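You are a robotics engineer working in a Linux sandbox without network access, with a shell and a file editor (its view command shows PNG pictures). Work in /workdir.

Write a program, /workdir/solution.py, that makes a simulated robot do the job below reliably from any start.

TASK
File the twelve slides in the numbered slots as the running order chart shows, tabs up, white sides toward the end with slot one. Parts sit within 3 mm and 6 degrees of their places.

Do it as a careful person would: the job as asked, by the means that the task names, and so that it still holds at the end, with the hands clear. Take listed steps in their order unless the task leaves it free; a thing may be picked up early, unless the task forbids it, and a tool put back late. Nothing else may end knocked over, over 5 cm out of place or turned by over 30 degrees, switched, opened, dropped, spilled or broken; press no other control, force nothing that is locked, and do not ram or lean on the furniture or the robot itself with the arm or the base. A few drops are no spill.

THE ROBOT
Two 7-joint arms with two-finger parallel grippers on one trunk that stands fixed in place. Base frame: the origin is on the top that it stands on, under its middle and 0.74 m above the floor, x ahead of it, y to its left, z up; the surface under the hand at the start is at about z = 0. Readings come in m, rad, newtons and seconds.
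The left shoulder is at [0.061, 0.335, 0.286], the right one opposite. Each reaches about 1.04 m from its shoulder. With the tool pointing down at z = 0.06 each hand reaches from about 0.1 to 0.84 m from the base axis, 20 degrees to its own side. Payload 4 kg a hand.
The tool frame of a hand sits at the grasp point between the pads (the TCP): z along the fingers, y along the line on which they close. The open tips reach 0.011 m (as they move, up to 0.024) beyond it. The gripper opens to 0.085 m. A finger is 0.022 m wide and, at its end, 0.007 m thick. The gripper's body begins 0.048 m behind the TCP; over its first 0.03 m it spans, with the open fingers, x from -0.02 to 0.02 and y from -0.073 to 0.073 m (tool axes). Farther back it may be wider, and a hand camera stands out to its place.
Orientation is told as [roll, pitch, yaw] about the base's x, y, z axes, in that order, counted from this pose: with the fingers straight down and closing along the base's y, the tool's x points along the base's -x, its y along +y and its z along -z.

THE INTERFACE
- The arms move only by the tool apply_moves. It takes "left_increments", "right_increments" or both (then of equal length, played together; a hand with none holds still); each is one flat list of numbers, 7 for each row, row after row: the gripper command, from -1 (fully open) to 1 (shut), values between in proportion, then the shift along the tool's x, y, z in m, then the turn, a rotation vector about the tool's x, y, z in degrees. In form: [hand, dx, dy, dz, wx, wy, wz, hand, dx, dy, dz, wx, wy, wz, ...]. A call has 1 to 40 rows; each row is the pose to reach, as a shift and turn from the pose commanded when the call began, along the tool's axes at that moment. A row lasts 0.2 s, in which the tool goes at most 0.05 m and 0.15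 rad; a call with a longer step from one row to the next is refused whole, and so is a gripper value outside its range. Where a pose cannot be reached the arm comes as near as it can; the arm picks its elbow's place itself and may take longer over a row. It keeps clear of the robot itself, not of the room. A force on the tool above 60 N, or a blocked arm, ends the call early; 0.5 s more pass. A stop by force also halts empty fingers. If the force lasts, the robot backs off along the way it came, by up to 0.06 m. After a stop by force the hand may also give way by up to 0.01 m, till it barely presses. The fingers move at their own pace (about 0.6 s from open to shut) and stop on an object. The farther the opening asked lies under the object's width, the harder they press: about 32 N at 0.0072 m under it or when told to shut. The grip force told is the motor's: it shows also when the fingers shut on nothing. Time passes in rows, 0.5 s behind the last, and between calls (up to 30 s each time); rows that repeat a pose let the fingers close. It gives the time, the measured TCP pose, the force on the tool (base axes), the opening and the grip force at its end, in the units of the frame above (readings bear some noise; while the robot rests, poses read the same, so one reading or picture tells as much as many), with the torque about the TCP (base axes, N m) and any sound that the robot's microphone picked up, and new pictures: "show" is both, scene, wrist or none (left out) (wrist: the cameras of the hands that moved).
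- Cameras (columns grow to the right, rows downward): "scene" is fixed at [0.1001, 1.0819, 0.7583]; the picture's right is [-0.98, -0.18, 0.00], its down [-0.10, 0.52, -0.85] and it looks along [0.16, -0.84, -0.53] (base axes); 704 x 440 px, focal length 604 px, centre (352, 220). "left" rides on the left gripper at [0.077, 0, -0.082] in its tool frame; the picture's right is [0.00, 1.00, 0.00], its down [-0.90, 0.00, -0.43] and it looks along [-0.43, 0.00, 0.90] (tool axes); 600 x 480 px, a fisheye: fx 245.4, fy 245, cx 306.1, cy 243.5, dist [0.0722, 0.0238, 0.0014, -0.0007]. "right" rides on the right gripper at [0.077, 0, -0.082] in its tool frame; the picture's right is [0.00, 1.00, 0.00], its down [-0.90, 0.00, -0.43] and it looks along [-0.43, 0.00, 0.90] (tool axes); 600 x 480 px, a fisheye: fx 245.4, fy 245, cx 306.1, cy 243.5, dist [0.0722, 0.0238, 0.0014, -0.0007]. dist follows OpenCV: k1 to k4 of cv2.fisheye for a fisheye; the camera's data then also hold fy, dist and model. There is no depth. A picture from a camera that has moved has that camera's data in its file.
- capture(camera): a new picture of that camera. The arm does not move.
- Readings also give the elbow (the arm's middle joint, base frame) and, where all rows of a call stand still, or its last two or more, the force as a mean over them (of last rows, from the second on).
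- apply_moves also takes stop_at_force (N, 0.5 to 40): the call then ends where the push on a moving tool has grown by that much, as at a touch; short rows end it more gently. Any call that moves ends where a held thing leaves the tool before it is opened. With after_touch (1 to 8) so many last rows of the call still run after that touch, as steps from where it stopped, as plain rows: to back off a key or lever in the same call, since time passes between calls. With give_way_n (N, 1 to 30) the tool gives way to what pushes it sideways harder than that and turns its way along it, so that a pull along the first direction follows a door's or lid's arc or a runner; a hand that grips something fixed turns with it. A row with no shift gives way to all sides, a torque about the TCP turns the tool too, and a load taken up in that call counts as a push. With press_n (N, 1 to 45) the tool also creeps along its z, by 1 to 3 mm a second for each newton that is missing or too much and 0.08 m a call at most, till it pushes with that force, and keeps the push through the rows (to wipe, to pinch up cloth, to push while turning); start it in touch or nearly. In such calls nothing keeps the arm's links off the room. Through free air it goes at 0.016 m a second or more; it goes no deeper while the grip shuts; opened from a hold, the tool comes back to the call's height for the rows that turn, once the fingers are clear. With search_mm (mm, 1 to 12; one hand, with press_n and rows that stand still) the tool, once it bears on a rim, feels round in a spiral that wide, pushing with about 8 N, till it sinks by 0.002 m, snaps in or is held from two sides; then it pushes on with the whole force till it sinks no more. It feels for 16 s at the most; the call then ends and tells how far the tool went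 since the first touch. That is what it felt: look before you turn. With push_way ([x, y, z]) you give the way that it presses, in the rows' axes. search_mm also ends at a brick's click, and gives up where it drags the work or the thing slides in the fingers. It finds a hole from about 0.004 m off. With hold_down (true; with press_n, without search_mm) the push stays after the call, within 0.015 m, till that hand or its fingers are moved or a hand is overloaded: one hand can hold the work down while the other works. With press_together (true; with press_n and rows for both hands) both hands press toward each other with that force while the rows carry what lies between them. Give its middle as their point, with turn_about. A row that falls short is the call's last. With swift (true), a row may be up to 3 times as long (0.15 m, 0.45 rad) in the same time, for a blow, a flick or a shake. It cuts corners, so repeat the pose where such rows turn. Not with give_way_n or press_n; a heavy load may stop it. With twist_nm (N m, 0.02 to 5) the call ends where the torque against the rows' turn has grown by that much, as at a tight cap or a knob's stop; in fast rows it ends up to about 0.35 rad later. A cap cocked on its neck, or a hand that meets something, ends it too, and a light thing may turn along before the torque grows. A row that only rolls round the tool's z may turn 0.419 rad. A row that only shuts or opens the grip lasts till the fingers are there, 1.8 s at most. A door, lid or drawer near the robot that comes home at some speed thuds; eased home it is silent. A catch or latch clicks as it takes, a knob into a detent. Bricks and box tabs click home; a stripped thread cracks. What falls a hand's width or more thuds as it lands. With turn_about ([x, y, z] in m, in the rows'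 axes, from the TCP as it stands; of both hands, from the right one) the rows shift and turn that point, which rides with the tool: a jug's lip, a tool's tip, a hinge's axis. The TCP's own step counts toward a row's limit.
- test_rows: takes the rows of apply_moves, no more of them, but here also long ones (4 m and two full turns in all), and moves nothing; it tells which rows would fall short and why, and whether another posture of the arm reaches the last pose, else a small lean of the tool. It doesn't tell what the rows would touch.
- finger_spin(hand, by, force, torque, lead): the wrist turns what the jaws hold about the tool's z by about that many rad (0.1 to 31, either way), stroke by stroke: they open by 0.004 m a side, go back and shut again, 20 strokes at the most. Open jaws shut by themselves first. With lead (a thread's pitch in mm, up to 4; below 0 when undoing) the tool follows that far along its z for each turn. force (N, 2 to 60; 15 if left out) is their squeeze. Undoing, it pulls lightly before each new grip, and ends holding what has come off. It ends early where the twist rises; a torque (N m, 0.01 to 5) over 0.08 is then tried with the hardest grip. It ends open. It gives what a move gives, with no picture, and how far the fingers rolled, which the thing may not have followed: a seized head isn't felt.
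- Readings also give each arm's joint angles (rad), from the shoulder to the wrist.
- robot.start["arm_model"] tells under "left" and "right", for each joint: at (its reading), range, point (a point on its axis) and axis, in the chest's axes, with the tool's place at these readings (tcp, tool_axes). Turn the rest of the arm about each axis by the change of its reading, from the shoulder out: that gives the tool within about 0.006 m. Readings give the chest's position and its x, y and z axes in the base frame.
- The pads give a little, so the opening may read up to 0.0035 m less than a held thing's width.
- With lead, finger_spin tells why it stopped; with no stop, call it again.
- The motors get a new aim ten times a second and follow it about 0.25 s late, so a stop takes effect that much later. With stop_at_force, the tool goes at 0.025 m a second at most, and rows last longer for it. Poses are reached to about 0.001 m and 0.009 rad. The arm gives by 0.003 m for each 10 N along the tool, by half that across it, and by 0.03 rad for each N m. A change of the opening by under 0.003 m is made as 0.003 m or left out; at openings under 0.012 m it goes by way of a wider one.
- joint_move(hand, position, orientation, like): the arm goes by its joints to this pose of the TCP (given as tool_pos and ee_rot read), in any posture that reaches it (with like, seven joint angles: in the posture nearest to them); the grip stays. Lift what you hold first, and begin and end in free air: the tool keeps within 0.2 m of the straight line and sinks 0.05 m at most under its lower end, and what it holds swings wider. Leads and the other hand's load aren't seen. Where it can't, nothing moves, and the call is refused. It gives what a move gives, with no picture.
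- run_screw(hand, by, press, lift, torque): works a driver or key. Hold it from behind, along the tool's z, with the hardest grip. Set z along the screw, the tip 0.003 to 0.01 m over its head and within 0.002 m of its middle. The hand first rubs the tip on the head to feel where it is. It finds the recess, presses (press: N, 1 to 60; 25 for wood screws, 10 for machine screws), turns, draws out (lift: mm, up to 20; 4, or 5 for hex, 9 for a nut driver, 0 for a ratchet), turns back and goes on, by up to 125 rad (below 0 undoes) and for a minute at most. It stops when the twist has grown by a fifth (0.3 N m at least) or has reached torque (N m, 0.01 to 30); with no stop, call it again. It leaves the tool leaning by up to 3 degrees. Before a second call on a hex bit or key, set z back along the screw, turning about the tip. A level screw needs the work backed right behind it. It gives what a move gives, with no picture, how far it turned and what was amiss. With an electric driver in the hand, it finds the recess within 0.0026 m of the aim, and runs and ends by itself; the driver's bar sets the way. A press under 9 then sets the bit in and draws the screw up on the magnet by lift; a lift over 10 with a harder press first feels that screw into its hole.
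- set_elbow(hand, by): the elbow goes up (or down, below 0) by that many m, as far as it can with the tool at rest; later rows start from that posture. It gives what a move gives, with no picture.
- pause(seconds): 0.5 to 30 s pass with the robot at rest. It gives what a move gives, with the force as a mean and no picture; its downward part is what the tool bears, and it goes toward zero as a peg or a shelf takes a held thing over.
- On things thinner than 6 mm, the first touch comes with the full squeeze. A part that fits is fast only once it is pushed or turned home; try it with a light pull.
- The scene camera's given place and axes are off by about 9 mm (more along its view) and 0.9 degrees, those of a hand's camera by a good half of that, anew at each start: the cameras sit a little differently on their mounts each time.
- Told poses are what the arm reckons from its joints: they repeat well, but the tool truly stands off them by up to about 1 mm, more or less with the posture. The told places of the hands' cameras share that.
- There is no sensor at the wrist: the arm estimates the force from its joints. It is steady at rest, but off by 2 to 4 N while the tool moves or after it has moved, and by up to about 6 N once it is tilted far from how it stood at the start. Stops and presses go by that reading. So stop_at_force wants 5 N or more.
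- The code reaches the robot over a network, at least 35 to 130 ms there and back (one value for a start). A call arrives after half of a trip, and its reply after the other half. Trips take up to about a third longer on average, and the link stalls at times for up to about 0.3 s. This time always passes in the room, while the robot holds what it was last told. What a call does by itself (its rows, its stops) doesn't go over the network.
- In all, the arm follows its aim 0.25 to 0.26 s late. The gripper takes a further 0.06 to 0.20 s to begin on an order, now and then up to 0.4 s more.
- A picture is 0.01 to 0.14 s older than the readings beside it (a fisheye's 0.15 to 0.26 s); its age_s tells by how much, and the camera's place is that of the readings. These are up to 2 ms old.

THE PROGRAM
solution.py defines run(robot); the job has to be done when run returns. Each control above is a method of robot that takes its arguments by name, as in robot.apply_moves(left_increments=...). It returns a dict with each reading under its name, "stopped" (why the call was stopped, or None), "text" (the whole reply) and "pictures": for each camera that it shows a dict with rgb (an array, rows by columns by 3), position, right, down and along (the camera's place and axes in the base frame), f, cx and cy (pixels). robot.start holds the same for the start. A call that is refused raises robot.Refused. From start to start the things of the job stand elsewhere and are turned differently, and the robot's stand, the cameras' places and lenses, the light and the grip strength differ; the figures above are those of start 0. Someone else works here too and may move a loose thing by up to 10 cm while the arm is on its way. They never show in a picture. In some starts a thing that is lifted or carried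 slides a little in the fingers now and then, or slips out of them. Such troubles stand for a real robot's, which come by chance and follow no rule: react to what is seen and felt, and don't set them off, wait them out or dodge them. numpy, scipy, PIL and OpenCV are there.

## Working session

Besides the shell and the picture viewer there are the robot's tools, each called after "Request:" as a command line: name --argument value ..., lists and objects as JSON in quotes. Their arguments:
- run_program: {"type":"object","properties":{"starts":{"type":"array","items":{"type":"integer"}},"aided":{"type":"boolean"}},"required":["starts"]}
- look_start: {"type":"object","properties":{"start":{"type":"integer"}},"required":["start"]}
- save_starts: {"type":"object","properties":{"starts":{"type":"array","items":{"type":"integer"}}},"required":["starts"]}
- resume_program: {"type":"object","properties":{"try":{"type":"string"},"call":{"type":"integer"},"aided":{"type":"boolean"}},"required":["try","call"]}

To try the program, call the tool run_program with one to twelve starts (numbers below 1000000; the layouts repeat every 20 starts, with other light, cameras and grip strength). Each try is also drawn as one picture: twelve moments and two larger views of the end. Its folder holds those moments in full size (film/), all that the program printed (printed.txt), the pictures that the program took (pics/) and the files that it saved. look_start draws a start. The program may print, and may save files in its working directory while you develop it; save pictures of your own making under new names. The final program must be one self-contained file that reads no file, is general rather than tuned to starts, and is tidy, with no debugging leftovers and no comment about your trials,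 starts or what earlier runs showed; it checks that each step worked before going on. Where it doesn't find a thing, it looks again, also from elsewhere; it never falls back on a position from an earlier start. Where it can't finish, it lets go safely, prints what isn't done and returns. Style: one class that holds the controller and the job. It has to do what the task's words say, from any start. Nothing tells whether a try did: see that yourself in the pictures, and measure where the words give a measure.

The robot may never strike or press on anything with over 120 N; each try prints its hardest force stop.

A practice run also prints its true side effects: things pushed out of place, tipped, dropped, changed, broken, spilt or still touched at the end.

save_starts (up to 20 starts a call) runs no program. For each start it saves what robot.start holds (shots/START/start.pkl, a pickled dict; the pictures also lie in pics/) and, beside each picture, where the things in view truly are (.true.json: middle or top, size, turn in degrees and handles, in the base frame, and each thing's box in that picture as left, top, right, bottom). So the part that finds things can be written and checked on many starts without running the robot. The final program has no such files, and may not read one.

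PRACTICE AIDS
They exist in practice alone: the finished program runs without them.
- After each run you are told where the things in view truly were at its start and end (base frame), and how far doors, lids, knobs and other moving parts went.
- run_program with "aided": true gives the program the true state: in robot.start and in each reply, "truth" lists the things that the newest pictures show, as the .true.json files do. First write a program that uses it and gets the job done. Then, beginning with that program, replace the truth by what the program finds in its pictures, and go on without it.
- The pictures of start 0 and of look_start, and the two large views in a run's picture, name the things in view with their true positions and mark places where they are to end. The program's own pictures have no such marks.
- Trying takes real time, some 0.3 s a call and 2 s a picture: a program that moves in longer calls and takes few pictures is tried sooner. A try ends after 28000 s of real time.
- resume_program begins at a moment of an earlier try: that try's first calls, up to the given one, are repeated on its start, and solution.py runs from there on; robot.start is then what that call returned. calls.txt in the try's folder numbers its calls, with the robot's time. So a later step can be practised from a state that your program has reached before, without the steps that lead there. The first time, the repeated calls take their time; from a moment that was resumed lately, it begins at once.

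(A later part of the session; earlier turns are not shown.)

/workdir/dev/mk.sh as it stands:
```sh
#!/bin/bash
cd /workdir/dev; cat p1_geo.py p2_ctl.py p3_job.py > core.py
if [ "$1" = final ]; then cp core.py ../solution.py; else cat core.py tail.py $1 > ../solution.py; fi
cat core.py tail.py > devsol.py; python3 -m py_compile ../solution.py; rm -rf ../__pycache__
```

```bash
cd /workdir/dev; sed -n 291,540p p3_job.py; cat tail.py x_drop.py x_move.py ev.sh
```

```text
                hand = self.nearest_hands(target)[0]
                self.call_up(hand)
                self.opening[hand] = FULL_OPENING
                view = self.view_of(hand, target, apply(turn(Z, yaw), [-aside, 0, 0.3 - aside / 2]), yaw)
                if view:
                    yield view, target

    def search(self, slide):
        """Find the pose of a slide that is in no known slot; a doubtful find stands only if no better one turns up."""
        def fresh(guess):
            return sum(norm(guess.pose[:3, 3] - place) < 0.015 for place in inspected) < 2

        boxes, views, finds, inspected = self.solids(), [], [], []
        others = [part for other in self.slides if other.holder for part in carried(self.place(other), [SLIDE_BOX])]
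        ruled_out = self.body + carried(self.chart.pose, CHART.solids) + others
        seats = [(self.place(spot), spot.holder.model.perch) for spot in self.free_spots(range(len(FILE.slots)))]
        for view, target in self.views_round(slide.lies[:3, 3] * [1, 1, 0]):
            views = [view] + views[:3]
            poses = coarse_faces(view, ruled_out, slide.face, target, 0.24, 10)
            poses += slot_guesses(view, boxes, slide.face, seats, 3)
            guesses = list(filter(fresh, ranked_guesses(views, boxes, slide.face, poses)))
            if guesses and guesses[0].evidence > 1.0:
                inspected.append(guesses[0].pose[:3, 3])
                finds.append(self.inspect(slide, guesses, view))
                if finds[-1].evidence > 1.45:
                    return finds[-1].pose
        finds = [find for find in finds if find.evidence > 1.15]
        if not finds:
            raise RuntimeError(f"slide {slide.number + 1} could not be found")
        return max(finds, key=lambda find: find.evidence - norm(find.pose[:2, 3] - slide.lies[:2, 3])).pose

    def inspect(self, slide, guesses, view):
        """Look closely from three sides at the best of a view's guesses of a slide's pose, and improve it."""
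        centre = guesses[0].pose[:3, 3]
        normal = guesses[0].pose[:3, 0] * (-1 if shows_white(view, guesses[0].pose) else 1)
        hand = self.nearest_hands(centre)[0]
        self.call_up(hand)
        facing = np.arctan2(-normal[1], -normal[0]) if normal[2] < 0.9 else self.outward_yaw(hand, centre)
        squarely = np.clip(np.degrees(np.arcsin(normal[2])), 35, 75)
        views = [view]
        for spin, slope in rad([(35, 55), (0, squarely), (-35, 55)]):
            offset = apply(turn(Z, facing + spin) @ turn(Y, slope), -0.2 * X)
            views += filter(None, [self.view_of(hand, centre, offset, facing + spin)])
        for holder in self.holders_near(centre):
            self.track(views[-1], holder)
        poses = [guess.pose for guess in guesses if norm(guess.pose[:3, 3] - centre) < 0.04]
        best, second, third, *_ = ranked_guesses(views, self.solids(), slide.face, poses[:12] + quarter_turns(poses[0])[1:])
        return ranked_guesses(views, self.solids(), slide.face, quarter_turns(best.pose) + [second.pose, third.pose])[0]

    def holders_near(self, point):
        return [holder for holder in self.racks + [self.file]
                if clearance(point, carried(holder.pose, holder.model.solids)) < 0.06]

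    def upright_ways(self, slide):
        """Each hand and upright grasp for a fallen slide, with the slots that it can be put in by them."""
        spots = list(self.destinations(slide))
        ways = [Record(hand=hand, grasp=grasp, spots=[spot for spot in spots if self.can_put(hand, slide, inv(grasp.pose), spot)])
                for hand, grasp in product(HANDS, LOOSE_GRASPS) if grasp.upright]
        for way in ways:
            way.cost = min((self.strain(way.hand, self.place(spot) @ way.grasp.pose) for spot in way.spots), default=0)
        return [way for way in ways if way.spots]

    def picking_cost(self, slide, pose, way, margin=FINGER_MARGIN):
        """How hard it is to pick up a slide at this pose in this way; infinite if it can't be done."""
        pick, width = pose @ way.grasp.pose, way.grasp.width
        if pick[2, 2] > -0.4 or abs(pick[2, 1]) > 0.7 or not self.attainable(way.hand, pick, 0.004):
            return np.inf
        low, room = (self.finger_room(shift(z=height) @ pick, slide, width) for height in (0.003, 0.009))
        if min(low + FINGER_MARGIN, room) < margin or self.over_clutter(pick):
            return np.inf
        cost = way.cost + way.grasp.cost + self.strain(way.hand, pick) + (max(0.006 - room, 0) - min(low, 0)) / 0.001
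        return cost + (0 if way.spots else 4 + 4 * pick[2, 2])

    def recover(self, slide):
        """Find a slide that got away; unless it stands in a slot, pick it up or else draw it into the open."""
        pose = slide.lies = self.search(slide)
        for spot in self.free_spots(range(len(FILE.slots))):
            step = step_between(self.place(spot), pose)
            if norm(step[:3]) < 0.005 and norm(step[3:]) < rad(12):
                return self.note_put(slide, spot)
        if pose[2, 3] < 0.006 and abs(pose[2, 0]) > 0.97:
            pose = shift(*pose[:2, 3], SLIDE_FACE) @ self.flat(pose[2, 0], np.arctan2(pose[1, 1], pose[0, 1]))
        if not (self.try_grasps(slide, pose, FINGER_MARGIN) or self.drag(slide, pose)
                or self.try_grasps(slide, pose, -FINGER_MARGIN)):
            raise RuntimeError(f"slide {slide.number + 1} has fallen where it can't be picked up")

    def try_grasps(self, slide, pose, margin):
        """Try the best new way to pick up a fallen slide; false if there is none."""
        ways = self.upright_ways(slide) + [Record(hand=hand, grasp=grasp, spots=[], cost=7)
                                           for hand, grasp in product(HANDS, LOOSE_GRASPS)]
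        costs = np.array([self.picking_cost(slide, pose, way, margin) for way in ways])
        for way in [ways[k] for k in costs.argsort()[:30] if costs[k] < np.inf]:
            hand, pick = way.hand, pose @ way.grasp.pose
            if any(norm(step_between(pick, tried)) < 0.02 for tried in slide.failed):
                continue
            self.call_up(hand)
            onward = [self.place(spot) @ way.grasp.pose for spot in way.spots[:3]] or [None]
            if any(self.can_follow(hand, pick, inv(way.grasp.pose), put) for put in onward):
                self.pick_up(slide, hand, pose, way.grasp)
                return True
        return False

    @staticmethod
    def flat(up, yaw):
        """The turn of a slide that lies with its dark side up (above zero) or down, and its y at the yaw."""
        return turn(Z, yaw - np.pi / 2) @ turn(Y, -np.sign(up) * np.pi / 2)

    def pick_up(self, slide, hand, pose, grasp):
        """Come down square to the closing line, and grip with the fingertips on what is beneath."""
        pick = pose @ grasp.pose
        away = Z - pick[2, 1] * pick[:3, 1]
        self.opening[hand] = grasp.width + 0.01
        if self.travel(hand, shift(*0.045 * away) @ pick) and self.feel_to(hand, shift(*0.012 * away) @ pick, 0.005):
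            self.feel_to(hand, shift(*-0.001 * away) @ pick, 0.003)
        if not (self.at(hand, pick, 0.006, 0.05) and self.grip(hand, slide, pose, grasp.width)):
            slide.failed.append(pick)
        self.lift(hand, 0.04, 0.008)

    def drags(self, slide, pose):
        """Hands, poses of their shut fingertips on a slide, and shifts that draw it into the open; best first."""
        def free(move):
            swept = [apply(pose, SLIDE_OUTLINE) + 0.003 * Z + part * move for part in np.linspace(0.1, 1, 10)]
            return clearance(np.array(swept), self.solids()).min() > -0.001

        lengths = (0.07, 0.03) if pose[2, 3] < 0.005 else (0.03, 0.015)       # what it lies on may come along
        moves = [apply(turn(Z, way), length * X) for way, length in product(rad(np.arange(0, 360, 15)), lengths)]
        moves = sorted(filter(free, moves), key=lambda move: -clearance(pose[:3, 3] + move, self.bulk()))
        for move, lean, yaw, hand in product(moves[:12], rad([0, 15, -15, 30, -30, 45, -45]),
                                             rad(np.arange(0, 360, 15)), self.nearest_hands(pose[:3, 3])):
            press = turn(Z, yaw) @ turn(Y, lean) @ POINT_DOWN
            press[:3, 3] = pose[:3, 3] + SLIDE_FACE * Z - apply(press, [-np.sign(lean) * PAD_WIDTH / 2, 0, SHUT_TIP])
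            if all(self.attainable(hand, along, 0) and self.finger_room(shift(z=0.005) @ along, slide, 0) > 0
                   and not self.over_clutter(along) for along in (shift(*part * move) @ press for part in (0, 0.5, 1))):
                yield hand, press, move

    def drag(self, slide, pose):
        """Press the shut fingertips on a slide and draw it away; false if there is no new way to do that."""
        for _, (hand, press, move) in zip(range(25), self.drags(slide, pose)):
            self.call_up(hand)
            if not any(norm(step_between(press, tried)) < 0.02 for tried in slide.failed) and self.can_follow(hand, press):
                slide.failed.append(press)
                self.opening[hand] = 0.0
                if self.travel(hand, shift(z=0.03) @ press) and not self.feel_to(hand, shift(z=-0.006) @ press):
                    start = self.aimed[hand]
                    self.play(hand, self.line(start, shift(*move) @ start, 0.004), press_n=TOUCH_FORCE + 2,
                              push_way=(-start[2, :3]).tolist())
                    slide.lies = shift(*move) @ pose
                self.lift(hand, 0.04, 0.008)
                self.opening[hand] = FULL_OPENING
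                for holder in self.holders_near(pose[:3, 3]):
                    self.relocate(holder, hand)
                return True
        return False

    def resting_places(self):
        """Flat poses on the bare table, nearest first, from which the held slide can be set upright."""
        slide = self.held.slide
        ways = [way for way in self.upright_ways(slide) if way.cost + way.grasp.cost < 6]
        points = grid(np.arange(0.1, 0.6, 0.04), np.arange(-0.56, 0.57, 0.04), SLIDE_FACE)
        points = points[(clearance(points, self.bulk()) > 0.06)
                        & (norm(points[:, None] - self.clutter, axis=2).min(1, initial=1) > 0.06)]
        points = points[np.argsort(norm(points - self.tool(self.held.hand)[:3, 3], axis=1))]
        for limit, count in ((3.5, 25), (7, len(points))):
            for point, up, yaw in product(points[:count], (1, -1), rad(np.arange(0, 360, 30))):
                pose = shift(*point) @ self.flat(up, yaw)
                put = self.laying_pose(pose)
                if put is not None and any(self.picking_cost(slide, pose, way) < limit for way in ways):
                    yield pose, put

    def laying_pose(self, rest):
        """The tool's pose from which the held slide settles or tips over into the flat pose; else None."""
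        hand, hold = self.held.hand, self.held.pose
        axis = X if self.held.width == PINCH_WIDTH else Y
        for tilt in rad([0, 30, -30, 55, -55]):
            put = rest @ inv(hold) @ shift(*hold[:3, 3]) @ turn(axis, tilt) @ shift(*-hold[:3, 3])
            parts = np.vstack([FINGERTIPS, apply(hold, SLIDE_CORNERS)])
            put = shift(z=0.0005 - apply(put, parts)[:, 2].min()) @ put
            if put[2, 2] < -0.6 and self.attainable(hand, put) and not self.over_clutter(put):
                return put
        return None

    def lay_down(self):
        """Lay the held slide on the table, turned so that the next grasp can set it upright.

        False if there is no place for that.
        """
        hand, slide = self.held.hand, self.held.slide
        for _, (rest, put) in zip(range(15), self.resting_places()):
            if any(norm(step_between(rest, tried)) < 0.1 for tried in slide.failed):
                continue
            if self.can_follow(hand, put, self.held.pose):
                slide.failed.append(rest)
                if self.travel(hand, shift(z=0.025) @ put):
                    self.feel_to(hand, put)
                    self.set_fingers(hand, self.held.width + 0.013)
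                    self.note_loose(slide, rest)
                    self.lift(hand, 0.03, 0.01)
                return True
        return False

    def let_go(self):
        """Lay down a slide that is still held, or at least lower it onto what is beneath."""
        if self.gripping():
            self.lay_down()
        if self.gripping():
            hand = self.held.hand
            self.feel_to(hand, shift(z=0.02 - self.tool(hand)[2, 3]) @ self.tool(hand))
            self.set_fingers(hand, self.held.width + 0.013)
            self.lift(hand, 0.08)
        self.held = None

    # ------------------------------------------------------------ the job

    def file_slide(self, slide):
        for _ in range(24):
            if self.held and not self.gripping():
                print(f"Slide {slide.number + 1} slipped out of the fingers; looking for it.")
                self.note_loose(slide, self.tool(self.held.hand) @ self.held.pose)
            if self.held:
                self.deliver()
            elif slide.holder is None:
                self.recover(slide)
            elif self.filed(slide):
                return
            else:
                self.fetch(slide, *self.plan(slide))
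        raise RuntimeError(f"slide {slide.number + 1} would not go into its slot")

    def run(self):
        try:
            self.survey()
            for slide in self.slides:
                self.file_slide(slide)
            print("All twelve slides are filed.")
        except (RuntimeError, self.robot.Refused) as trouble:
            left = [slide.number + 1 for slide in self.slides if not self.filed(slide)]
            print(f"The job is not done: {trouble}. Slides not filed: {left or 'all'}.")
        finally:
            self.let_go()
            for hand in HANDS:
                self.park(hand)


def run(robot):
    SlideFiler(robot).run()


# ---- development recorder
import pickle as _pk, time as _tm, traceback as _tb
class _Rec:
    def __init__(s, r):
        s.r = r; s.Refused = r.Refused; s.start = r.start; s.log = [('start', None, s.strip(r.start))]
    def strip(s, o):
        o = dict(o)
        if o.get('pictures'):
            o['pictures'] = {c: {**p, 'rgb': cv2.imencode('.png', np.asarray(p['rgb']))[1]} for c, p in o['pictures'].items()}
        return o
    def __getattr__(s, n):
        def f(**k):
            try: o = getattr(s.r, n)(**k)
            except s.Refused as e:
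                print('   REFUSED', n, str(e)[:200]); s.log.append((n, k, None)); raise
            s.log.append((n, k, s.strip(o)))
            if n == 'test_rows' and 'short' in o['text']: print('   test:', o['text'][o['text'].find('('):][:100])
            if n == 'joint_move': print('   joint_move', k['hand'])
            if o.get('stopped'): print('   [%d] stop:' % (len(s.log) - 1), o['stopped'][:110])
            if n == 'apply_moves' and any(w in o['text'] for w in ('sound', 'thud', 'click', 'heard')): print('   SOUND', [l for l in o['text'].split('\n') if any(w in l for w in ('sound', 'thud', 'click', 'heard'))])
            return o
        return f
_fit_pose = fit_pose
def fit_pose(view, model, pose, *a, **k):
    f = _fit_pose(view, model, pose, *a, **k)
    d = step_between(pose, f.pose)
    if _VERB: print('   fit #%s %s pin %.2f sh %.2f n %d d %s %s' % (getattr(view, 'no', '?'), model.name, f.pinned, f.share, len(f.matches.points) if f.matches else 0, np.round(d[:3] * 1000, 1), np.round(np.degrees(d[3:]), 1)))
    if hasattr(view, 'fits'): view.fits.append((model, f))
    return f
_VERB = True
class _Dev(SlideFiler):
    views = []
    def look(s, hand, picture=None):
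        v = super().look(hand, picture); v.no = len(s.robot.log) - 1; v.fits = []; s.views.append(v)
        if not getattr(s.robot, 'replay', False) and len(s.views) > 40: s.views.pop(0)
        return v
    def calibrate(s, hand, thing, sightings):
        ok = super().calibrate(hand, thing, sightings); d = step_between(np.eye(4), s.mount[hand])
        print('  CAL', hand, ok, len(sightings), np.round(d[:3] * 1000, 1), np.round(np.degrees(d[3:]), 2), np.round(thing.pose[:2, 3], 4), round(np.degrees(heading(thing.pose)) - 90, 1)); return ok
    def survey(s):
        global _VERB
        _VERB = False; super().survey(); _VERB = True
        print('  ORDER', [(s.racks[1] is k.holder) * 6 + k.slot for k in s.slides], 'OK' if [(s.racks[1] is k.holder) * 6 + k.slot for k in s.slides] == [7, 0, 10, 4, 2, 11, 3, 9, 1, 8, 5, 6] else 'DIFFERENT', 'flipped', [k.number for k in s.slides if k.facing[0, 0] < 0])
    def measure_hold(s, view):
        global _VERB
        p = s.held.pose; n = len(view.fits); _VERB = False; ok = super().measure_hold(view); _VERB = True; d = step_between(p, s.held.pose)
        r = resemblance(view, s.blockers(view, without=s.held.slide), s.held.slide.face, view.tool @ s.held.pose)[0][0]
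        print('   hold #%d ok %d sh %.2f best %.2f d %s %s' % (view.no, ok, view.fits[-1][1].share if ok else 0, r, np.round(d[:3] * 1000, 1), np.round(np.degrees(d[3:]), 1))); return ok
    def seated(s, view, slide):
        r = super().seated(view, slide); print('   seat #%d %.2f lean %.0f' % (view.no, r.score, np.degrees(step_between(s.place(slide), r.pose)[4]))); return r
    def true(s, slide):
        name = 'lightning rainbow sunset moon lighthouse mountain oak sailboat dunes barn bridge sunflower'.split()[slide.number] + ' slide'
        for _, _, o in s.robot.log[::-1][:6]:
            for t in (o or {}).get('truth') or []:
                if t['name'] == name: return 'true %s yaw %s tilt %s z %s' % (t['centre'], t['yaw'], t['tilt'], t['foot_top_z'])
    def search(s, slide):
        global _VERB
        t = _tm.process_time(); _VERB = False; p = super().search(slide); _VERB = True
        print('  FOUND call', len(s.robot.log), np.round(p[:3, 3], 4), 'n', np.round(p[:3, 0], 2), 'up', np.round(p[:3, 2], 2), s.true(slide), 'cpu %.0f' % (_tm.process_time() - t)); return p
    def inspect(s, slide, guesses, view):
        f = super().inspect(slide, guesses, view)
        print('   inspect #%d guess %.2f %s -> %.2f %s' % (view.no, guesses[0].evidence, np.round(guesses[0].pose[:3, 3], 3), f.evidence, np.round(f.pose[:3, 3], 3))); return f
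    def drag(s, slide, pose):
        n = len(s.robot.log); r = super().drag(slide, pose); print('  DRAG call', n, r, 'to', np.round(slide.lies[:3, 3], 3)); return r
    def pick_up(s, slide, hand, pose, grasp):
        g = grasp.pose; pick = pose @ g; n = len(s.robot.log); super().pick_up(slide, hand, pose, grasp)
        print('  PICK' if grasp.width > .01 else '  PINCH', 'call', n, hand, 'tool tilt', round(np.degrees(np.arccos(-pick[2, 2]))), 'z in slide', np.round(g[:3, 2], 2), 'held', bool(s.held), 'force', s.reading[hand + '_force'], 'gap', s.reading[hand + '_finger_gap'])
    def lay_down(s):
        n = len(s.robot.log); t = _tm.process_time(); k = s.held.slide; r = super().lay_down(); print('  LAY call', n, r, np.round(k.lies[:3, 3], 3), np.round(k.lies[:3, 2], 2), 'cpu %.0f' % (_tm.process_time() - t)); return r
    def plan(s, slide):
        hand, g = super().plan(slide)
        print('SLIDE', slide.number + 1, 'call', len(s.robot.log), hand, 'white' if g[0, 0] < 0 else 'dark', 'lean', round(np.degrees(np.arcsin(g[0, 2]))), 't', round(s.reading['time'])); return hand, g
    def file_slide(s, slide):
        try: super().file_slide(slide)
        except RuntimeError as e:
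            print('  FAIL', slide.number + 1, e, 'call', len(s.robot.log), s.true(slide)); raise
    def insert(s, spot):
        print('  insert', spot.holder.model.name, spot.slot + 1, 'flipped' * int(spot.facing[0, 0] < 0), 'call', len(s.robot.log)); return super().insert(spot)
def run(robot):
    r = _Rec(robot); t = _tm.process_time()
    try:
        j = _Dev(r); j.run()
    except Exception: print(_tb.format_exc())
    finally:
        print('  cpu', round(_tm.process_time() - t, 1), 'calls', len(r.log)); _pk.dump(r.log, open('log.pkl', 'wb'))
        print(' ' * 2500)

_SEED = 5
_tr = SlideFiler.travel; _st = Record(rng=None, todo=None)
def _travel(s, hand, pose):
    if _st.rng is None:
        _st.rng = np.random.default_rng([_SEED, int(np.asarray(s.robot.start['pictures']['scene']['rgb']).sum())])
        _st.todo = set(_st.rng.choice(12, 5, replace=False).tolist())
    if s.held and s.held.slide.number in _st.todo:
        _st.todo.remove(s.held.slide.number)
        path = s.route(hand, s.tool(hand), pose, s.held.pose)
        path = (s.line(s.aimed[hand], path[0], 0.048) + path[1:] + [pose])[:39]; total = len(path); u = _st.rng.uniform(); n = int(_st.rng.integers(*((1, min(8, total)) if u < .75 else (max(total - 4, 1), total))))
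        path = path[:n + 3]; rows = s.rows(hand, path); v = rows[hand + '_increments']
        for i in range(n - 1, len(path)): v[7 * i] = -0.5
        print('  FORCED DROP row', n, 'of', total, 'call', len(s.robot.log)); s.reading = s.robot.apply_moves(**rows); s.aimed[hand] = s.tool(hand); s.set_fingers(hand, 0.065); s.set_fingers(hand, 0.04)
        return False
    return _tr(s, hand, pose)
SlideFiler.travel = _travel

_mv = Record(rng=None, todo=None)
def _fake(s, thing, tag):
    for _ in range(200):
        r = _mv.rng.uniform(.03, .1); a = _mv.rng.uniform(0, 7); pose = shift(r * np.cos(a), r * np.sin(a)) @ thing.pose @ turn(Z, _mv.rng.uniform(-.3, .3))
        pts = apply(pose, np.vstack([apply(c, grid([-h[0], 0, h[0]], [-h[1], 0, h[1]], 0)) for c, h in thing.model.solids]))
        if clearance(pts, s.body + [b for t in s.things if t is not thing for b in carried(t.pose, t.model.solids)]).min() > .025 and .15 < pose[0, 3] < .45 + .2 * (thing is s.chart):
            print('  FAKE', tag, thing.model.name, 'by %.3f' % r, 'true', thing.pose[:2, 3].round(4), 'call', len(s.robot.log)); thing.pose = pose; return
def _wrap(name, before):
    old = getattr(SlideFiler, name)
    def new(s, *a):
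        if _mv.rng is None:
            _mv.rng = np.random.default_rng(int(np.asarray(s.robot.start['pictures']['scene']['rgb']).sum())); k = _mv.rng.choice(12, 6, replace=False).tolist(); _mv.todo = {('f', n) for n in k[:3]} | {('i', n) for n in k[3:]} | {'rack', 'chart'}
        before(s, *a); return old(s, *a)
    setattr(SlideFiler, name, new)
def _once(key, s, thing):
    if key in _mv.todo: _mv.todo.remove(key); _fake(s, thing, key)
_wrap('plan', lambda s, slide: _once(('f', slide.number), s, slide.holder))
_wrap('deliver', lambda s: _once(('i', s.held.slide.number), s, s.file))
_wrap('study_rack', lambda s, hand, rack: _once('rack', s, rack))
_wrap('read_chart', lambda s: _once('chart', s, s.chart))
_rl = SlideFiler.relocate
def _relocate(s, thing, hand):
    ok = _rl(s, thing, hand); print('  RELOC', thing.model.name, ok, thing.pose[:2, 3].round(4), 'call', len(s.robot.log)); return ok
SlideFiler.relocate = _relocate
#!/bin/bash
# events of runs: ev.sh PREFIX
cd /workdir/runs
for d in $1*; do echo "== $d"; python3 - $d <<'P'
import sys,re
cur='0'; stops=0
for l in open(sys.argv[1]+'/printed.txt'):
    l=l.strip()
    if l.startswith('SLIDE'): cur=l.split()[1]; continue
    m=re.match(r'hold #(\d+) ok (\d) sh (\S+) best (\S+) d \[(.*?)\] \[(.*?)\]',l)
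    if m:
        d=list(map(float,m[5].split())); a=list(map(float,m[6].split()))
        if m[2]=='1' and max(map(abs,d))<8 and max(map(abs,a))<5 and float(m[4])+float(m[3])>1.15: continue
    elif re.match(r'seat #\d+ (0\.[5-9]\d|1.00)',l): continue
    elif l.startswith(('fit #','CAL','insert file','test:','joint_move','cpu')) or 'slipped out' in l or not l or (l.startswith('ORDER') and 'OK flipped []' in l): continue
    l=re.sub(r'stopped in row (\d+) \(\w+ hand\): the (force|held thing).*',r'\2 row \1',l); l=re.sub(r'\[ +','[',re.sub(r' +',' ',l))
    if l.startswith('FORCED'): l='S'+cur+' '+l
    l=re.sub(r' n \[.*?\] up \[.*?\]| z \[.*|force \[.*|z in slide \[.*?\] ','',l)
    if l.startswith(('SOUND','insert rack','LAY','The file is not','The rack is not')) and 'False' not in l or l.startswith('PICK') and 'held True' in l: continue
    m=re.match(r'inspect #\d+ guess \S+ .* -> (\S+)',l)
    if m and float(m[1])>1.45: continue
    m=re.match(r'FOUND call (\d+) \[(.*?)\] true \[(.*?)\] yaw \S+ tilt (\d+)',l)
    if m:
        a=list(map(float,m[2].split())); b=list(map(float,m[3].split(','))); e=max(abs(x-y) for x,y in zip(a,b))
        if e<.0025 and b[2]<.003: continue
        l='FOUND %s [%s] tilt %s err %.0f'%(m[1],m[3],m[4],e*1e3)
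    if 'stop: force' in l:
        stops+=1; print(l.split()[0] if stops<25 else '',end=''); continue
    print(' ',l[:130])
P
done
```

```bash
cd /workdir/dev; ./mk.sh; tail -5 ../solution.py; ls ../runs | tail -8; cat ok.py
```

```text
        j = _Dev(r); j.run()
    except Exception: print(_tb.format_exc())
    finally:
        print('  cpu', round(_tm.process_time() - t, 1), 'calls', len(r.log)); _pk.dump(r.log, open('log.pkl', 'wb'))
        print(' ' * 2500)
023_start88
024_start97
025_start122
025_start123
025_start126
025_start131
025_start133
025_start138
# judge aided runs by the last truth of each slide: ok.py PREFIX
import sys,glob,pickle,numpy as np
ORDER='lightning rainbow sunset moon lighthouse mountain oak sailboat dunes barn bridge sunflower'.split()
for d in sorted(glob.glob(f'/workdir/runs/{sys.argv[1]}*')):
    L=pickle.load(open(d+'/log.pkl','rb')); T={}
    for n,k,o in L:
        for t in (o or {}).get('truth') or []: T[t['name']]=t
    f=T['slide file']; a=np.radians(f['yaw']); u=np.array([np.cos(a),np.sin(a)]); w=np.array([-u[1],u[0]]); bad=[]
    for k,n in enumerate(ORDER):
        t=T[n+' slide']; p=np.array(t['centre'][:2])-f['centre'][:2]; e=np.r_[p@u-(k-7.5)*.009,p@w-.0103,t['centre'][2]-.031]
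        if abs(e).max()>.0025 or abs((t['yaw']-f['yaw']+270)%360-180)>4 or t['tilt']>5: bad.append((k+1,(e*1000).round().tolist(),t['tilt']))
    print(d.split('/')[-1],'OK' if not bad else bad[:4])
```

Request:
run_program --starts '[200,201,202,203,204,205,206,207]'

```text
start 200: the program ran to its end; ended at 506 s after 316 calls; force stops 0; side effects: none; picture: runs/026_start200/film.png
truly, at the start (base frame, m): slide file middle [0.421, 0.01, 0.019], turned -170.0 degrees; lightning slide middle [0.313, -0.216, 0.031], turned -66.0 degrees; rainbow slide middle [0.241, 0.21, 0.031], turned -79.0 degrees; sunset slide middle [0.371, -0.19, 0.055], turned -66.0 degrees; moon slide middle [0.288, 0.303, 0.055], turned -79.0 degrees; lighthouse slide middle [0.209, 0.371, 0.031], turned -79.0 degrees; mountain slide middle [0.338, -0.115, 0.055], turned -66.0 degrees; oak slide middle [0.303, 0.223, 0.055], turned -79.0 degrees; sailboat slide middle [0.405, -0.265, 0.055], turned -66.0 degrees; dunes slide middle [0.225, 0.291, 0.031], turned -79.0 degrees; barn slide middle [0.279, -0.141, 0.031], turned -66.0 degrees; bridge slide middle [0.272, 0.384, 0.055], turned -79.0 degrees; sunflower slide middle [0.346, -0.291, 0.031], turned -66.0 degrees; viewing rack middle [0.342, -0.203, 0.02], turned -66.0 degrees; running order chart middle [0.666, 0.092, 0.133], turned -94.0 degrees; viewing rack middle [0.256, 0.297, 0.02], turned -79.0 degrees
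truly, at the end (base frame, m): slide file middle [0.421, 0.011, 0.019], turned -170.0 degrees; lightning slide middle [0.49, 0.012, 0.031], turned 100.0 degrees; rainbow slide middle [0.48, 0.01, 0.031], turned 100.0 degrees; sunset slide middle [0.472, 0.009, 0.031], turned 100.0 degrees; moon slide middle [0.463, 0.007, 0.031], turned 100.0 degrees; lighthouse slide middle [0.454, 0.006, 0.031], turned 100.0 degrees; mountain slide middle [0.446, 0.003, 0.031], turned 100.0 degrees; oak slide middle [0.437, 0.002, 0.031], turned 100.0 degrees; sailboat slide middle [0.428, 0.0, 0.031], turned 100.0 degrees; dunes slide middle [0.418, -0.001, 0.031], turned 100.0 degrees; barn slide middle [0.41, -0.002, 0.031], turned 100.0 degrees; bridge slide middle [0.401, -0.004, 0.031], turned 100.0 degrees; sunflower slide middle [0.392, -0.006, 0.031], turned 100.0 degrees

start 201: the program ran to its end; ended at 511 s after 363 calls; force stops 0; side effects: none; picture: runs/026_start201/film.png
truly, at the start (base frame, m): slide file middle [0.371, 0.091, 0.019], turned 23.0 degrees; lightning slide middle [0.273, -0.202, 0.031], turned -87.0 degrees; rainbow slide middle [0.323, 0.234, 0.031], turned -64.0 degrees; sunset slide middle [0.337, -0.199, 0.055], turned -87.0 degrees; moon slide middle [0.345, 0.336, 0.055], turned -64.0 degrees; lighthouse slide middle [0.252, 0.382, 0.031], turned -64.0 degrees; mountain slide middle [0.333, -0.117, 0.055], turned -87.0 degrees; oak slide middle [0.38, 0.262, 0.055], turned -64.0 degrees; sailboat slide middle [0.341, -0.281, 0.055], turned -87.0 degrees; dunes slide middle [0.287, 0.308, 0.031], turned -64.0 degrees; barn slide middle [0.269, -0.12, 0.031], turned -87.0 degrees; bridge slide middle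 [0.309, 0.41, 0.055], turned -64.0 degrees; sunflower slide middle [0.277, -0.284, 0.031], turned -87.0 degrees; viewing rack middle [0.305, -0.2, 0.02], turned -87.0 degrees; running order chart middle [0.625, -0.066, 0.133], turned -90.0 degrees; viewing rack middle [0.316, 0.322, 0.02], turned -64.0 degrees
truly, at the end (base frame, m): slide file middle [0.371, 0.09, 0.019], turned 23.0 degrees; lightning slide middle [0.305, 0.073, 0.031], turned -67.0 degrees; rainbow slide middle [0.313, 0.078, 0.031], turned -67.0 degrees; sunset slide middle [0.321, 0.081, 0.031], turned -67.0 degrees; moon slide middle [0.33, 0.084, 0.031], turned -67.0 degrees; lighthouse slide middle [0.338, 0.088, 0.031], turned -67.0 degrees; mountain slide middle [0.346, 0.092, 0.031], turned -67.0 degrees; oak slide middle [0.355, 0.095, 0.031], turned -67.0 degrees; sailboat slide middle [0.362, 0.099, 0.031], turned -67.0 degrees; dunes slide middle [0.371, 0.102, 0.031], turned -67.0 degrees; barn slide middle [0.379, 0.106, 0.031], turned -67.0 degrees; bridge slide middle [0.387, 0.11, 0.031], turned -67.0 degrees; sunflower slide middle [0.396, 0.113, 0.031], turned -67.0 degrees

start 202: the program ran to its end; ended at 584 s after 381 calls; force stops 0; side effects: none; picture: runs/026_start202/film.png
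truly, at the start (base frame, m): slide file middle [0.163, 0.189, 0.019], turned 22.0 degrees; lightning slide middle [0.35, -0.111, 0.031], turned -121.0 degrees; rainbow slide middle [0.354, 0.299, 0.031], turned -102.0 degrees; sunset slide middle [0.405, -0.144, 0.055], turned -121.0 degrees; moon slide middle [0.433, 0.366, 0.055], turned -102.0 degrees; lighthouse slide middle [0.388, 0.459, 0.031], turned -102.0 degrees; mountain slide middle [0.447, -0.074, 0.055], turned -121.0 degrees; oak slide middle [0.416, 0.286, 0.055], turned -102.0 degrees; sailboat slide middle [0.363, -0.215, 0.055], turned -121.0 degrees; dunes slide middle [0.371, 0.379, 0.031], turned -102.0 degrees; barn slide middle [0.393, -0.041, 0.031], turned -121.0 degrees; bridge slide middle [0.451, 0.446, 0.055], turned -102.0 degrees; sunflower slide middle [0.308, -0.182, 0.031], turned -121.0 degrees; running order chart middle [0.6, 0.083, 0.133], turned -90.0 degrees; viewing rack middle [0.378, -0.128, 0.02], turned -121.0 degrees; viewing rack middle [0.402, 0.373, 0.02], turned -102.0 degrees
truly, at the end (base frame, m): slide file middle [0.163, 0.189, 0.019], turned 22.0 degrees; lightning slide middle [0.097, 0.173, 0.031], turned -68.0 degrees; rainbow slide middle [0.104, 0.177, 0.031], turned -68.0 degrees; sunset slide middle [0.113, 0.18, 0.031], turned -68.0 degrees; moon slide middle [0.122, 0.183, 0.031], turned -68.0 degrees; lighthouse slide middle [0.13, 0.187, 0.031], turned -68.0 degrees; mountain slide middle [0.138, 0.19, 0.031], turned -68.0 degrees; oak slide middle [0.146, 0.193, 0.031], turned -68.0 degrees; sailboat slide middle [0.155, 0.197, 0.031], turned -68.0 degrees; dunes slide middle [0.163, 0.2, 0.031], turned -68.0 degrees; barn slide middle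 [0.171, 0.203, 0.031], turned -68.0 degrees; bridge slide middle [0.18, 0.207, 0.031], turned -67.0 degrees; sunflower slide middle [0.188, 0.21, 0.031], turned -68.0 degrees; viewing rack middle [0.402, 0.372, 0.02], turned -102.0 degrees

start 203: the program ran to its end; ended at 482 s after 319 calls; force stops 0; side effects: none; picture: runs/026_start203/film.png
truly, at the start (base frame, m): slide file middle [0.406, -0.073, 0.019], turned -89.0 degrees; lightning slide middle [0.28, -0.373, 0.031], turned -71.0 degrees; rainbow slide middle [0.364, 0.119, 0.031], turned -108.0 degrees; sunset slide middle [0.34, -0.353, 0.055], turned -71.0 degrees; moon slide middle [0.451, 0.177, 0.055], turned -108.0 degrees; lighthouse slide middle [0.416, 0.275, 0.031], turned -108.0 degrees; mountain slide middle [0.314, -0.275, 0.055], turned -71.0 degrees; oak slide middle [0.425, 0.099, 0.055], turned -108.0 degrees; sailboat slide middle [0.367, -0.43, 0.055], turned -71.0 degrees; dunes slide middle [0.39, 0.197, 0.031], turned -108.0 degrees; barn slide middle [0.254, -0.295, 0.031], turned -71.0 degrees; bridge slide middle [0.477, 0.255, 0.055], turned -108.0 degrees; sunflower slide middle [0.306, -0.451, 0.031], turned -71.0 degrees; running order chart middle [0.661, -0.089, 0.133], turned -97.0 degrees; viewing rack middle [0.31, -0.363, 0.02], turned -71.0 degrees; viewing rack middle [0.42, 0.187, 0.02], turned -108.0 degrees
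truly, at the end (base frame, m): slide file middle [0.406, -0.073, 0.019], turned -89.0 degrees; lightning slide middle [0.416, -0.005, 0.031], turned -179.0 degrees; rainbow slide middle [0.416, -0.014, 0.031], turned -179.0 degrees; sunset slide middle [0.417, -0.023, 0.031], turned -179.0 degrees; moon slide middle [0.417, -0.032, 0.031], turned -179.0 degrees; lighthouse slide middle [0.417, -0.041, 0.031], turned -179.0 degrees; mountain slide middle [0.416, -0.05, 0.031], turned -179.0 degrees; oak slide middle [0.417, -0.059, 0.031], turned -179.0 degrees; sailboat slide middle [0.417, -0.068, 0.031], turned -179.0 degrees; dunes slide middle [0.417, -0.077, 0.031], turned -179.0 degrees; barn slide middle [0.417, -0.086, 0.031], turned -179.0 degrees; bridge slide middle [0.417, -0.095, 0.031], turned -179.0 degrees; sunflower slide middle [0.417, -0.104, 0.031], turned -179.0 degrees; viewing rack middle [0.31, -0.363, 0.02], turned -71.0 degrees

start 204: the program ran to its end; ended at 452 s after 315 calls; force stops 0; side effects: none; picture: runs/026_start204/film.png
truly, at the start (base frame, m): slide file middle [0.179, 0.011, 0.019], turned -40.0 degrees; lightning slide middle [0.314, -0.233, 0.031], turned -59.0 degrees; rainbow slide middle [0.147, 0.179, 0.031], turned -102.0 degrees; sunset slide middle [0.369, -0.2, 0.055], turned -59.0 degrees; moon slide middle [0.228, 0.245, 0.055], turned -102.0 degrees; lighthouse slide middle [0.183, 0.339, 0.031], turned -102.0 degrees; mountain slide middle [0.326, -0.13, 0.055], turned -59.0 degrees; oak slide middle [0.21, 0.165, 0.055], turned -102.0 degrees; sailboat slide middle [0.411, -0.271, 0.055], turned -59.0 degrees; dunes slide middle [0.165, 0.259, 0.031], turned -102.0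 degrees; barn slide middle [0.271, -0.163, 0.031], turned -59.0 degrees; bridge slide middle [0.245, 0.325, 0.055], turned -102.0 degrees; sunflower slide middle [0.356, -0.304, 0.031], turned -59.0 degrees; running order chart middle [0.571, 0.091, 0.133], turned -92.0 degrees; viewing rack middle [0.341, -0.217, 0.02], turned -59.0 degrees; pen pot middle [0.59, -0.5, 0.049], turned -90.0 degrees
truly, at the end (base frame, m): slide file middle [0.178, 0.011, 0.019], turned -40.0 degrees; lightning slide middle [0.134, 0.063, 0.031], turned -130.0 degrees; rainbow slide middle [0.141, 0.057, 0.031], turned -130.0 degrees; moon slide middle [0.155, 0.046, 0.031], turned -130.0 degrees; lighthouse slide middle [0.162, 0.04, 0.031], turned -130.0 degrees; oak slide middle [0.175, 0.028, 0.031], turned -130.0 degrees; dunes slide middle [0.189, 0.016, 0.031], turned -130.0 degrees; bridge slide middle [0.203, 0.005, 0.031], turned -130.0 degrees

start 205: the program ran to its end; ended at 562 s after 346 calls; force stops 0; side effects: none; picture: runs/026_start205/film.png
truly, at the start (base frame, m): slide file middle [0.337, 0.117, 0.019], turned 119.0 degrees; lightning slide middle [0.187, -0.296, 0.031], turned -65.0 degrees; rainbow slide middle [0.207, 0.298, 0.031], turned -101.0 degrees; sunset slide middle [0.245, -0.269, 0.055], turned -65.0 degrees; moon slide middle [0.285, 0.366, 0.055], turned -101.0 degrees; lighthouse slide middle [0.239, 0.459, 0.031], turned -101.0 degrees; mountain slide middle [0.211, -0.194, 0.055], turned -65.0 degrees; oak slide middle [0.269, 0.286, 0.055], turned -101.0 degrees; sailboat slide middle [0.28, -0.343, 0.055], turned -65.0 degrees; dunes slide middle [0.223, 0.378, 0.031], turned -101.0 degrees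; barn slide middle [0.153, -0.221, 0.031], turned -65.0 degrees; bridge slide middle [0.301, 0.446, 0.055], turned -101.0 degrees; sunflower slide middle [0.222, -0.37, 0.031], turned -65.0 degrees; running order chart middle [0.584, 0.066, 0.133], turned -78.0 degrees; pen pot middle [0.64, -0.45, 0.049], turned -90.0 degrees; viewing rack middle [0.216, -0.282, 0.02], turned -65.0 degrees
truly, at the end (base frame, m): slide file middle [0.337, 0.117, 0.019], turned 119.0 degrees; lightning slide middle [0.36, 0.053, 0.031], turned 29.0 degrees; rainbow slide middle [0.355, 0.061, 0.031], turned 29.0 degrees; sunset slide middle [0.351, 0.069, 0.031], turned 29.0 degrees; moon slide middle [0.347, 0.076, 0.031], turned 29.0 degrees; lighthouse slide middle [0.343, 0.085, 0.031], turned 29.0 degrees; mountain slide middle [0.338, 0.093, 0.031], turned 29.0 degrees; oak slide middle [0.334, 0.101, 0.031], turned 29.0 degrees; sailboat slide middle [0.329, 0.108, 0.031], turned 29.0 degrees; dunes slide middle [0.325, 0.116, 0.031], turned 29.0 degrees; barn slide middle [0.321, 0.123, 0.031], turned 29.0 degrees; bridge slide middle [0.316, 0.132, 0.031], turned 29.0 degrees; sunflower slide middle [0.312, 0.14, 0.031], turned 29.0 degrees; viewing rack middle [0.254, 0.372, 0.02], turned -101.0 degrees

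start 206: the program ran to its end; ended at 570 s after 368 calls; force stops 0; side effects: none; picture: runs/026_start206/film.png
truly, at the start (base frame, m): slide file middle [0.145, 0.055, 0.019], turned 104.0 degrees; lightning slide middle [0.295, -0.223, 0.031], turned -86.0 degrees; rainbow slide middle [0.364, 0.172, 0.031], turned -96.0 degrees; sunset slide middle [0.358, -0.218, 0.055], turned -86.0 degrees; moon slide middle [0.436, 0.247, 0.055], turned -96.0 degrees; lighthouse slide middle [0.381, 0.335, 0.031], turned -96.0 degrees; mountain slide middle [0.352, -0.137, 0.055], turned -86.0 degrees; oak slide middle [0.428, 0.165, 0.055], turned -96.0 degrees; sailboat slide middle [0.364, -0.3, 0.055], turned -86.0 degrees; dunes slide middle [0.373, 0.253, 0.031], turned -96.0 degrees; barn slide middle [0.289, -0.141, 0.031], turned -86.0 degrees; bridge slide middle [0.445, 0.328, 0.055], turned -96.0 degrees; sunflower slide middle [0.301, -0.305, 0.031], turned -86.0 degrees; running order chart middle [0.598, -0.053, 0.133], turned -87.0 degrees; viewing rack middle [0.326, -0.221, 0.02], turned -86.0 degrees; viewing rack middle [0.405, 0.25, 0.02], turned -96.0 degrees
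truly, at the end (base frame, m): slide file middle [0.145, 0.055, 0.019], turned 105.0 degrees; lightning slide middle [0.151, -0.014, 0.031], turned 15.0 degrees; rainbow slide middle [0.15, -0.005, 0.031], turned 15.0 degrees; sunset slide middle [0.147, 0.004, 0.031], turned 14.0 degrees; moon slide middle [0.145, 0.013, 0.031], turned 15.0 degrees; lighthouse slide middle [0.142, 0.021, 0.031], turned 15.0 degrees; mountain slide middle [0.14, 0.03, 0.031], turned 15.0 degrees; oak slide middle [0.138, 0.038, 0.031], turned 15.0 degrees; sailboat slide middle [0.136, 0.048, 0.031], turned 15.0 degrees; dunes slide middle [0.134, 0.056, 0.031], turned 15.0 degrees; barn slide middle [0.131, 0.065, 0.031], turned 14.0 degrees; bridge slide middle [0.129, 0.074, 0.031], turned 15.0 degrees; sunflower slide middle [0.127, 0.082, 0.031], turned 15.0 degrees

start 207: the program ran to its end; ended at 504 s after 328 calls; force stops 0; side effects: none; picture: runs/026_start207/film.png
truly, at the start (base frame, m): slide file middle [0.291, 0.055, 0.019], turned 25.0 degrees; lightning slide middle [0.224, -0.225, 0.031], turned -65.0 degrees; rainbow slide middle [0.242, 0.233, 0.031], turned -79.0 degrees; sunset slide middle [0.282, -0.199, 0.055], turned -65.0 degrees; moon slide middle [0.29, 0.325, 0.055], turned -79.0 degrees; lighthouse slide middle [0.212, 0.394, 0.031], turned -79.0 degrees; mountain slide middle [0.248, -0.124, 0.055], turned -65.0 degrees; oak slide middle [0.305, 0.244, 0.055], turned -79.0 degrees; sailboat slide middle [0.316, -0.273, 0.055], turned -65.0 degrees; dunes slide middle [0.227, 0.313, 0.031], turned -79.0 degrees; barn slide middle [0.19, -0.151, 0.031], turned -65.0 degrees; bridge slide middle [0.275, 0.405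, 0.055], turned -79.0 degrees; sunflower slide middle [0.258, -0.3, 0.031], turned -65.0 degrees; running order chart middle [0.558, 0.002, 0.133], turned -71.0 degrees; viewing rack middle [0.258, 0.319, 0.02], turned -79.0 degrees; viewing rack middle [0.253, -0.212, 0.02], turned -65.0 degrees
truly, at the end (base frame, m): slide file middle [0.291, 0.055, 0.019], turned 25.0 degrees; lightning slide middle [0.225, 0.037, 0.031], turned -65.0 degrees; rainbow slide middle [0.233, 0.041, 0.031], turned -65.0 degrees; sunset slide middle [0.241, 0.045, 0.031], turned -65.0 degrees; moon slide middle [0.249, 0.048, 0.031], turned -65.0 degrees; lighthouse slide middle [0.257, 0.052, 0.031], turned -66.0 degrees; mountain slide middle [0.266, 0.056, 0.031], turned -65.0 degrees; oak slide middle [0.274, 0.06, 0.031], turned -65.0 degrees; sailboat slide middle [0.282, 0.063, 0.031], turned -65.0 degrees; dunes slide middle [0.29, 0.067, 0.031], turned -65.0 degrees; barn slide middle [0.299, 0.071, 0.031], turned -65.0 degrees; bridge slide middle [0.307, 0.075, 0.031], turned -65.0 degrees; sunflower slide middle [0.315, 0.078, 0.031], turned -65.0 degrees; viewing rack middle [0.258, 0.319, 0.02], turned -79.0 degrees
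```

```bash
cd /workdir/dev; ./ev.sh 026
```

```text
== 026_start200
  All twelve slides are filed.
== 026_start201
[88][93][98][103][108][135][140][145][260][309]  All twelve slides are filed.
== 026_start202
[133]  seat #142 0.43 lean 0
  seat #146 0.33 lean 0
[343][348]  All twelve slides are filed.
== 026_start203
  All twelve slides are filed.
== 026_start204
  All twelve slides are filed.
== 026_start205
  seat #51 0.48 lean 0
  All twelve slides are filed.
== 026_start206
[131][180]  All twelve slides are filed.
== 026_start207
[138][296]  All twelve slides are filed.
```

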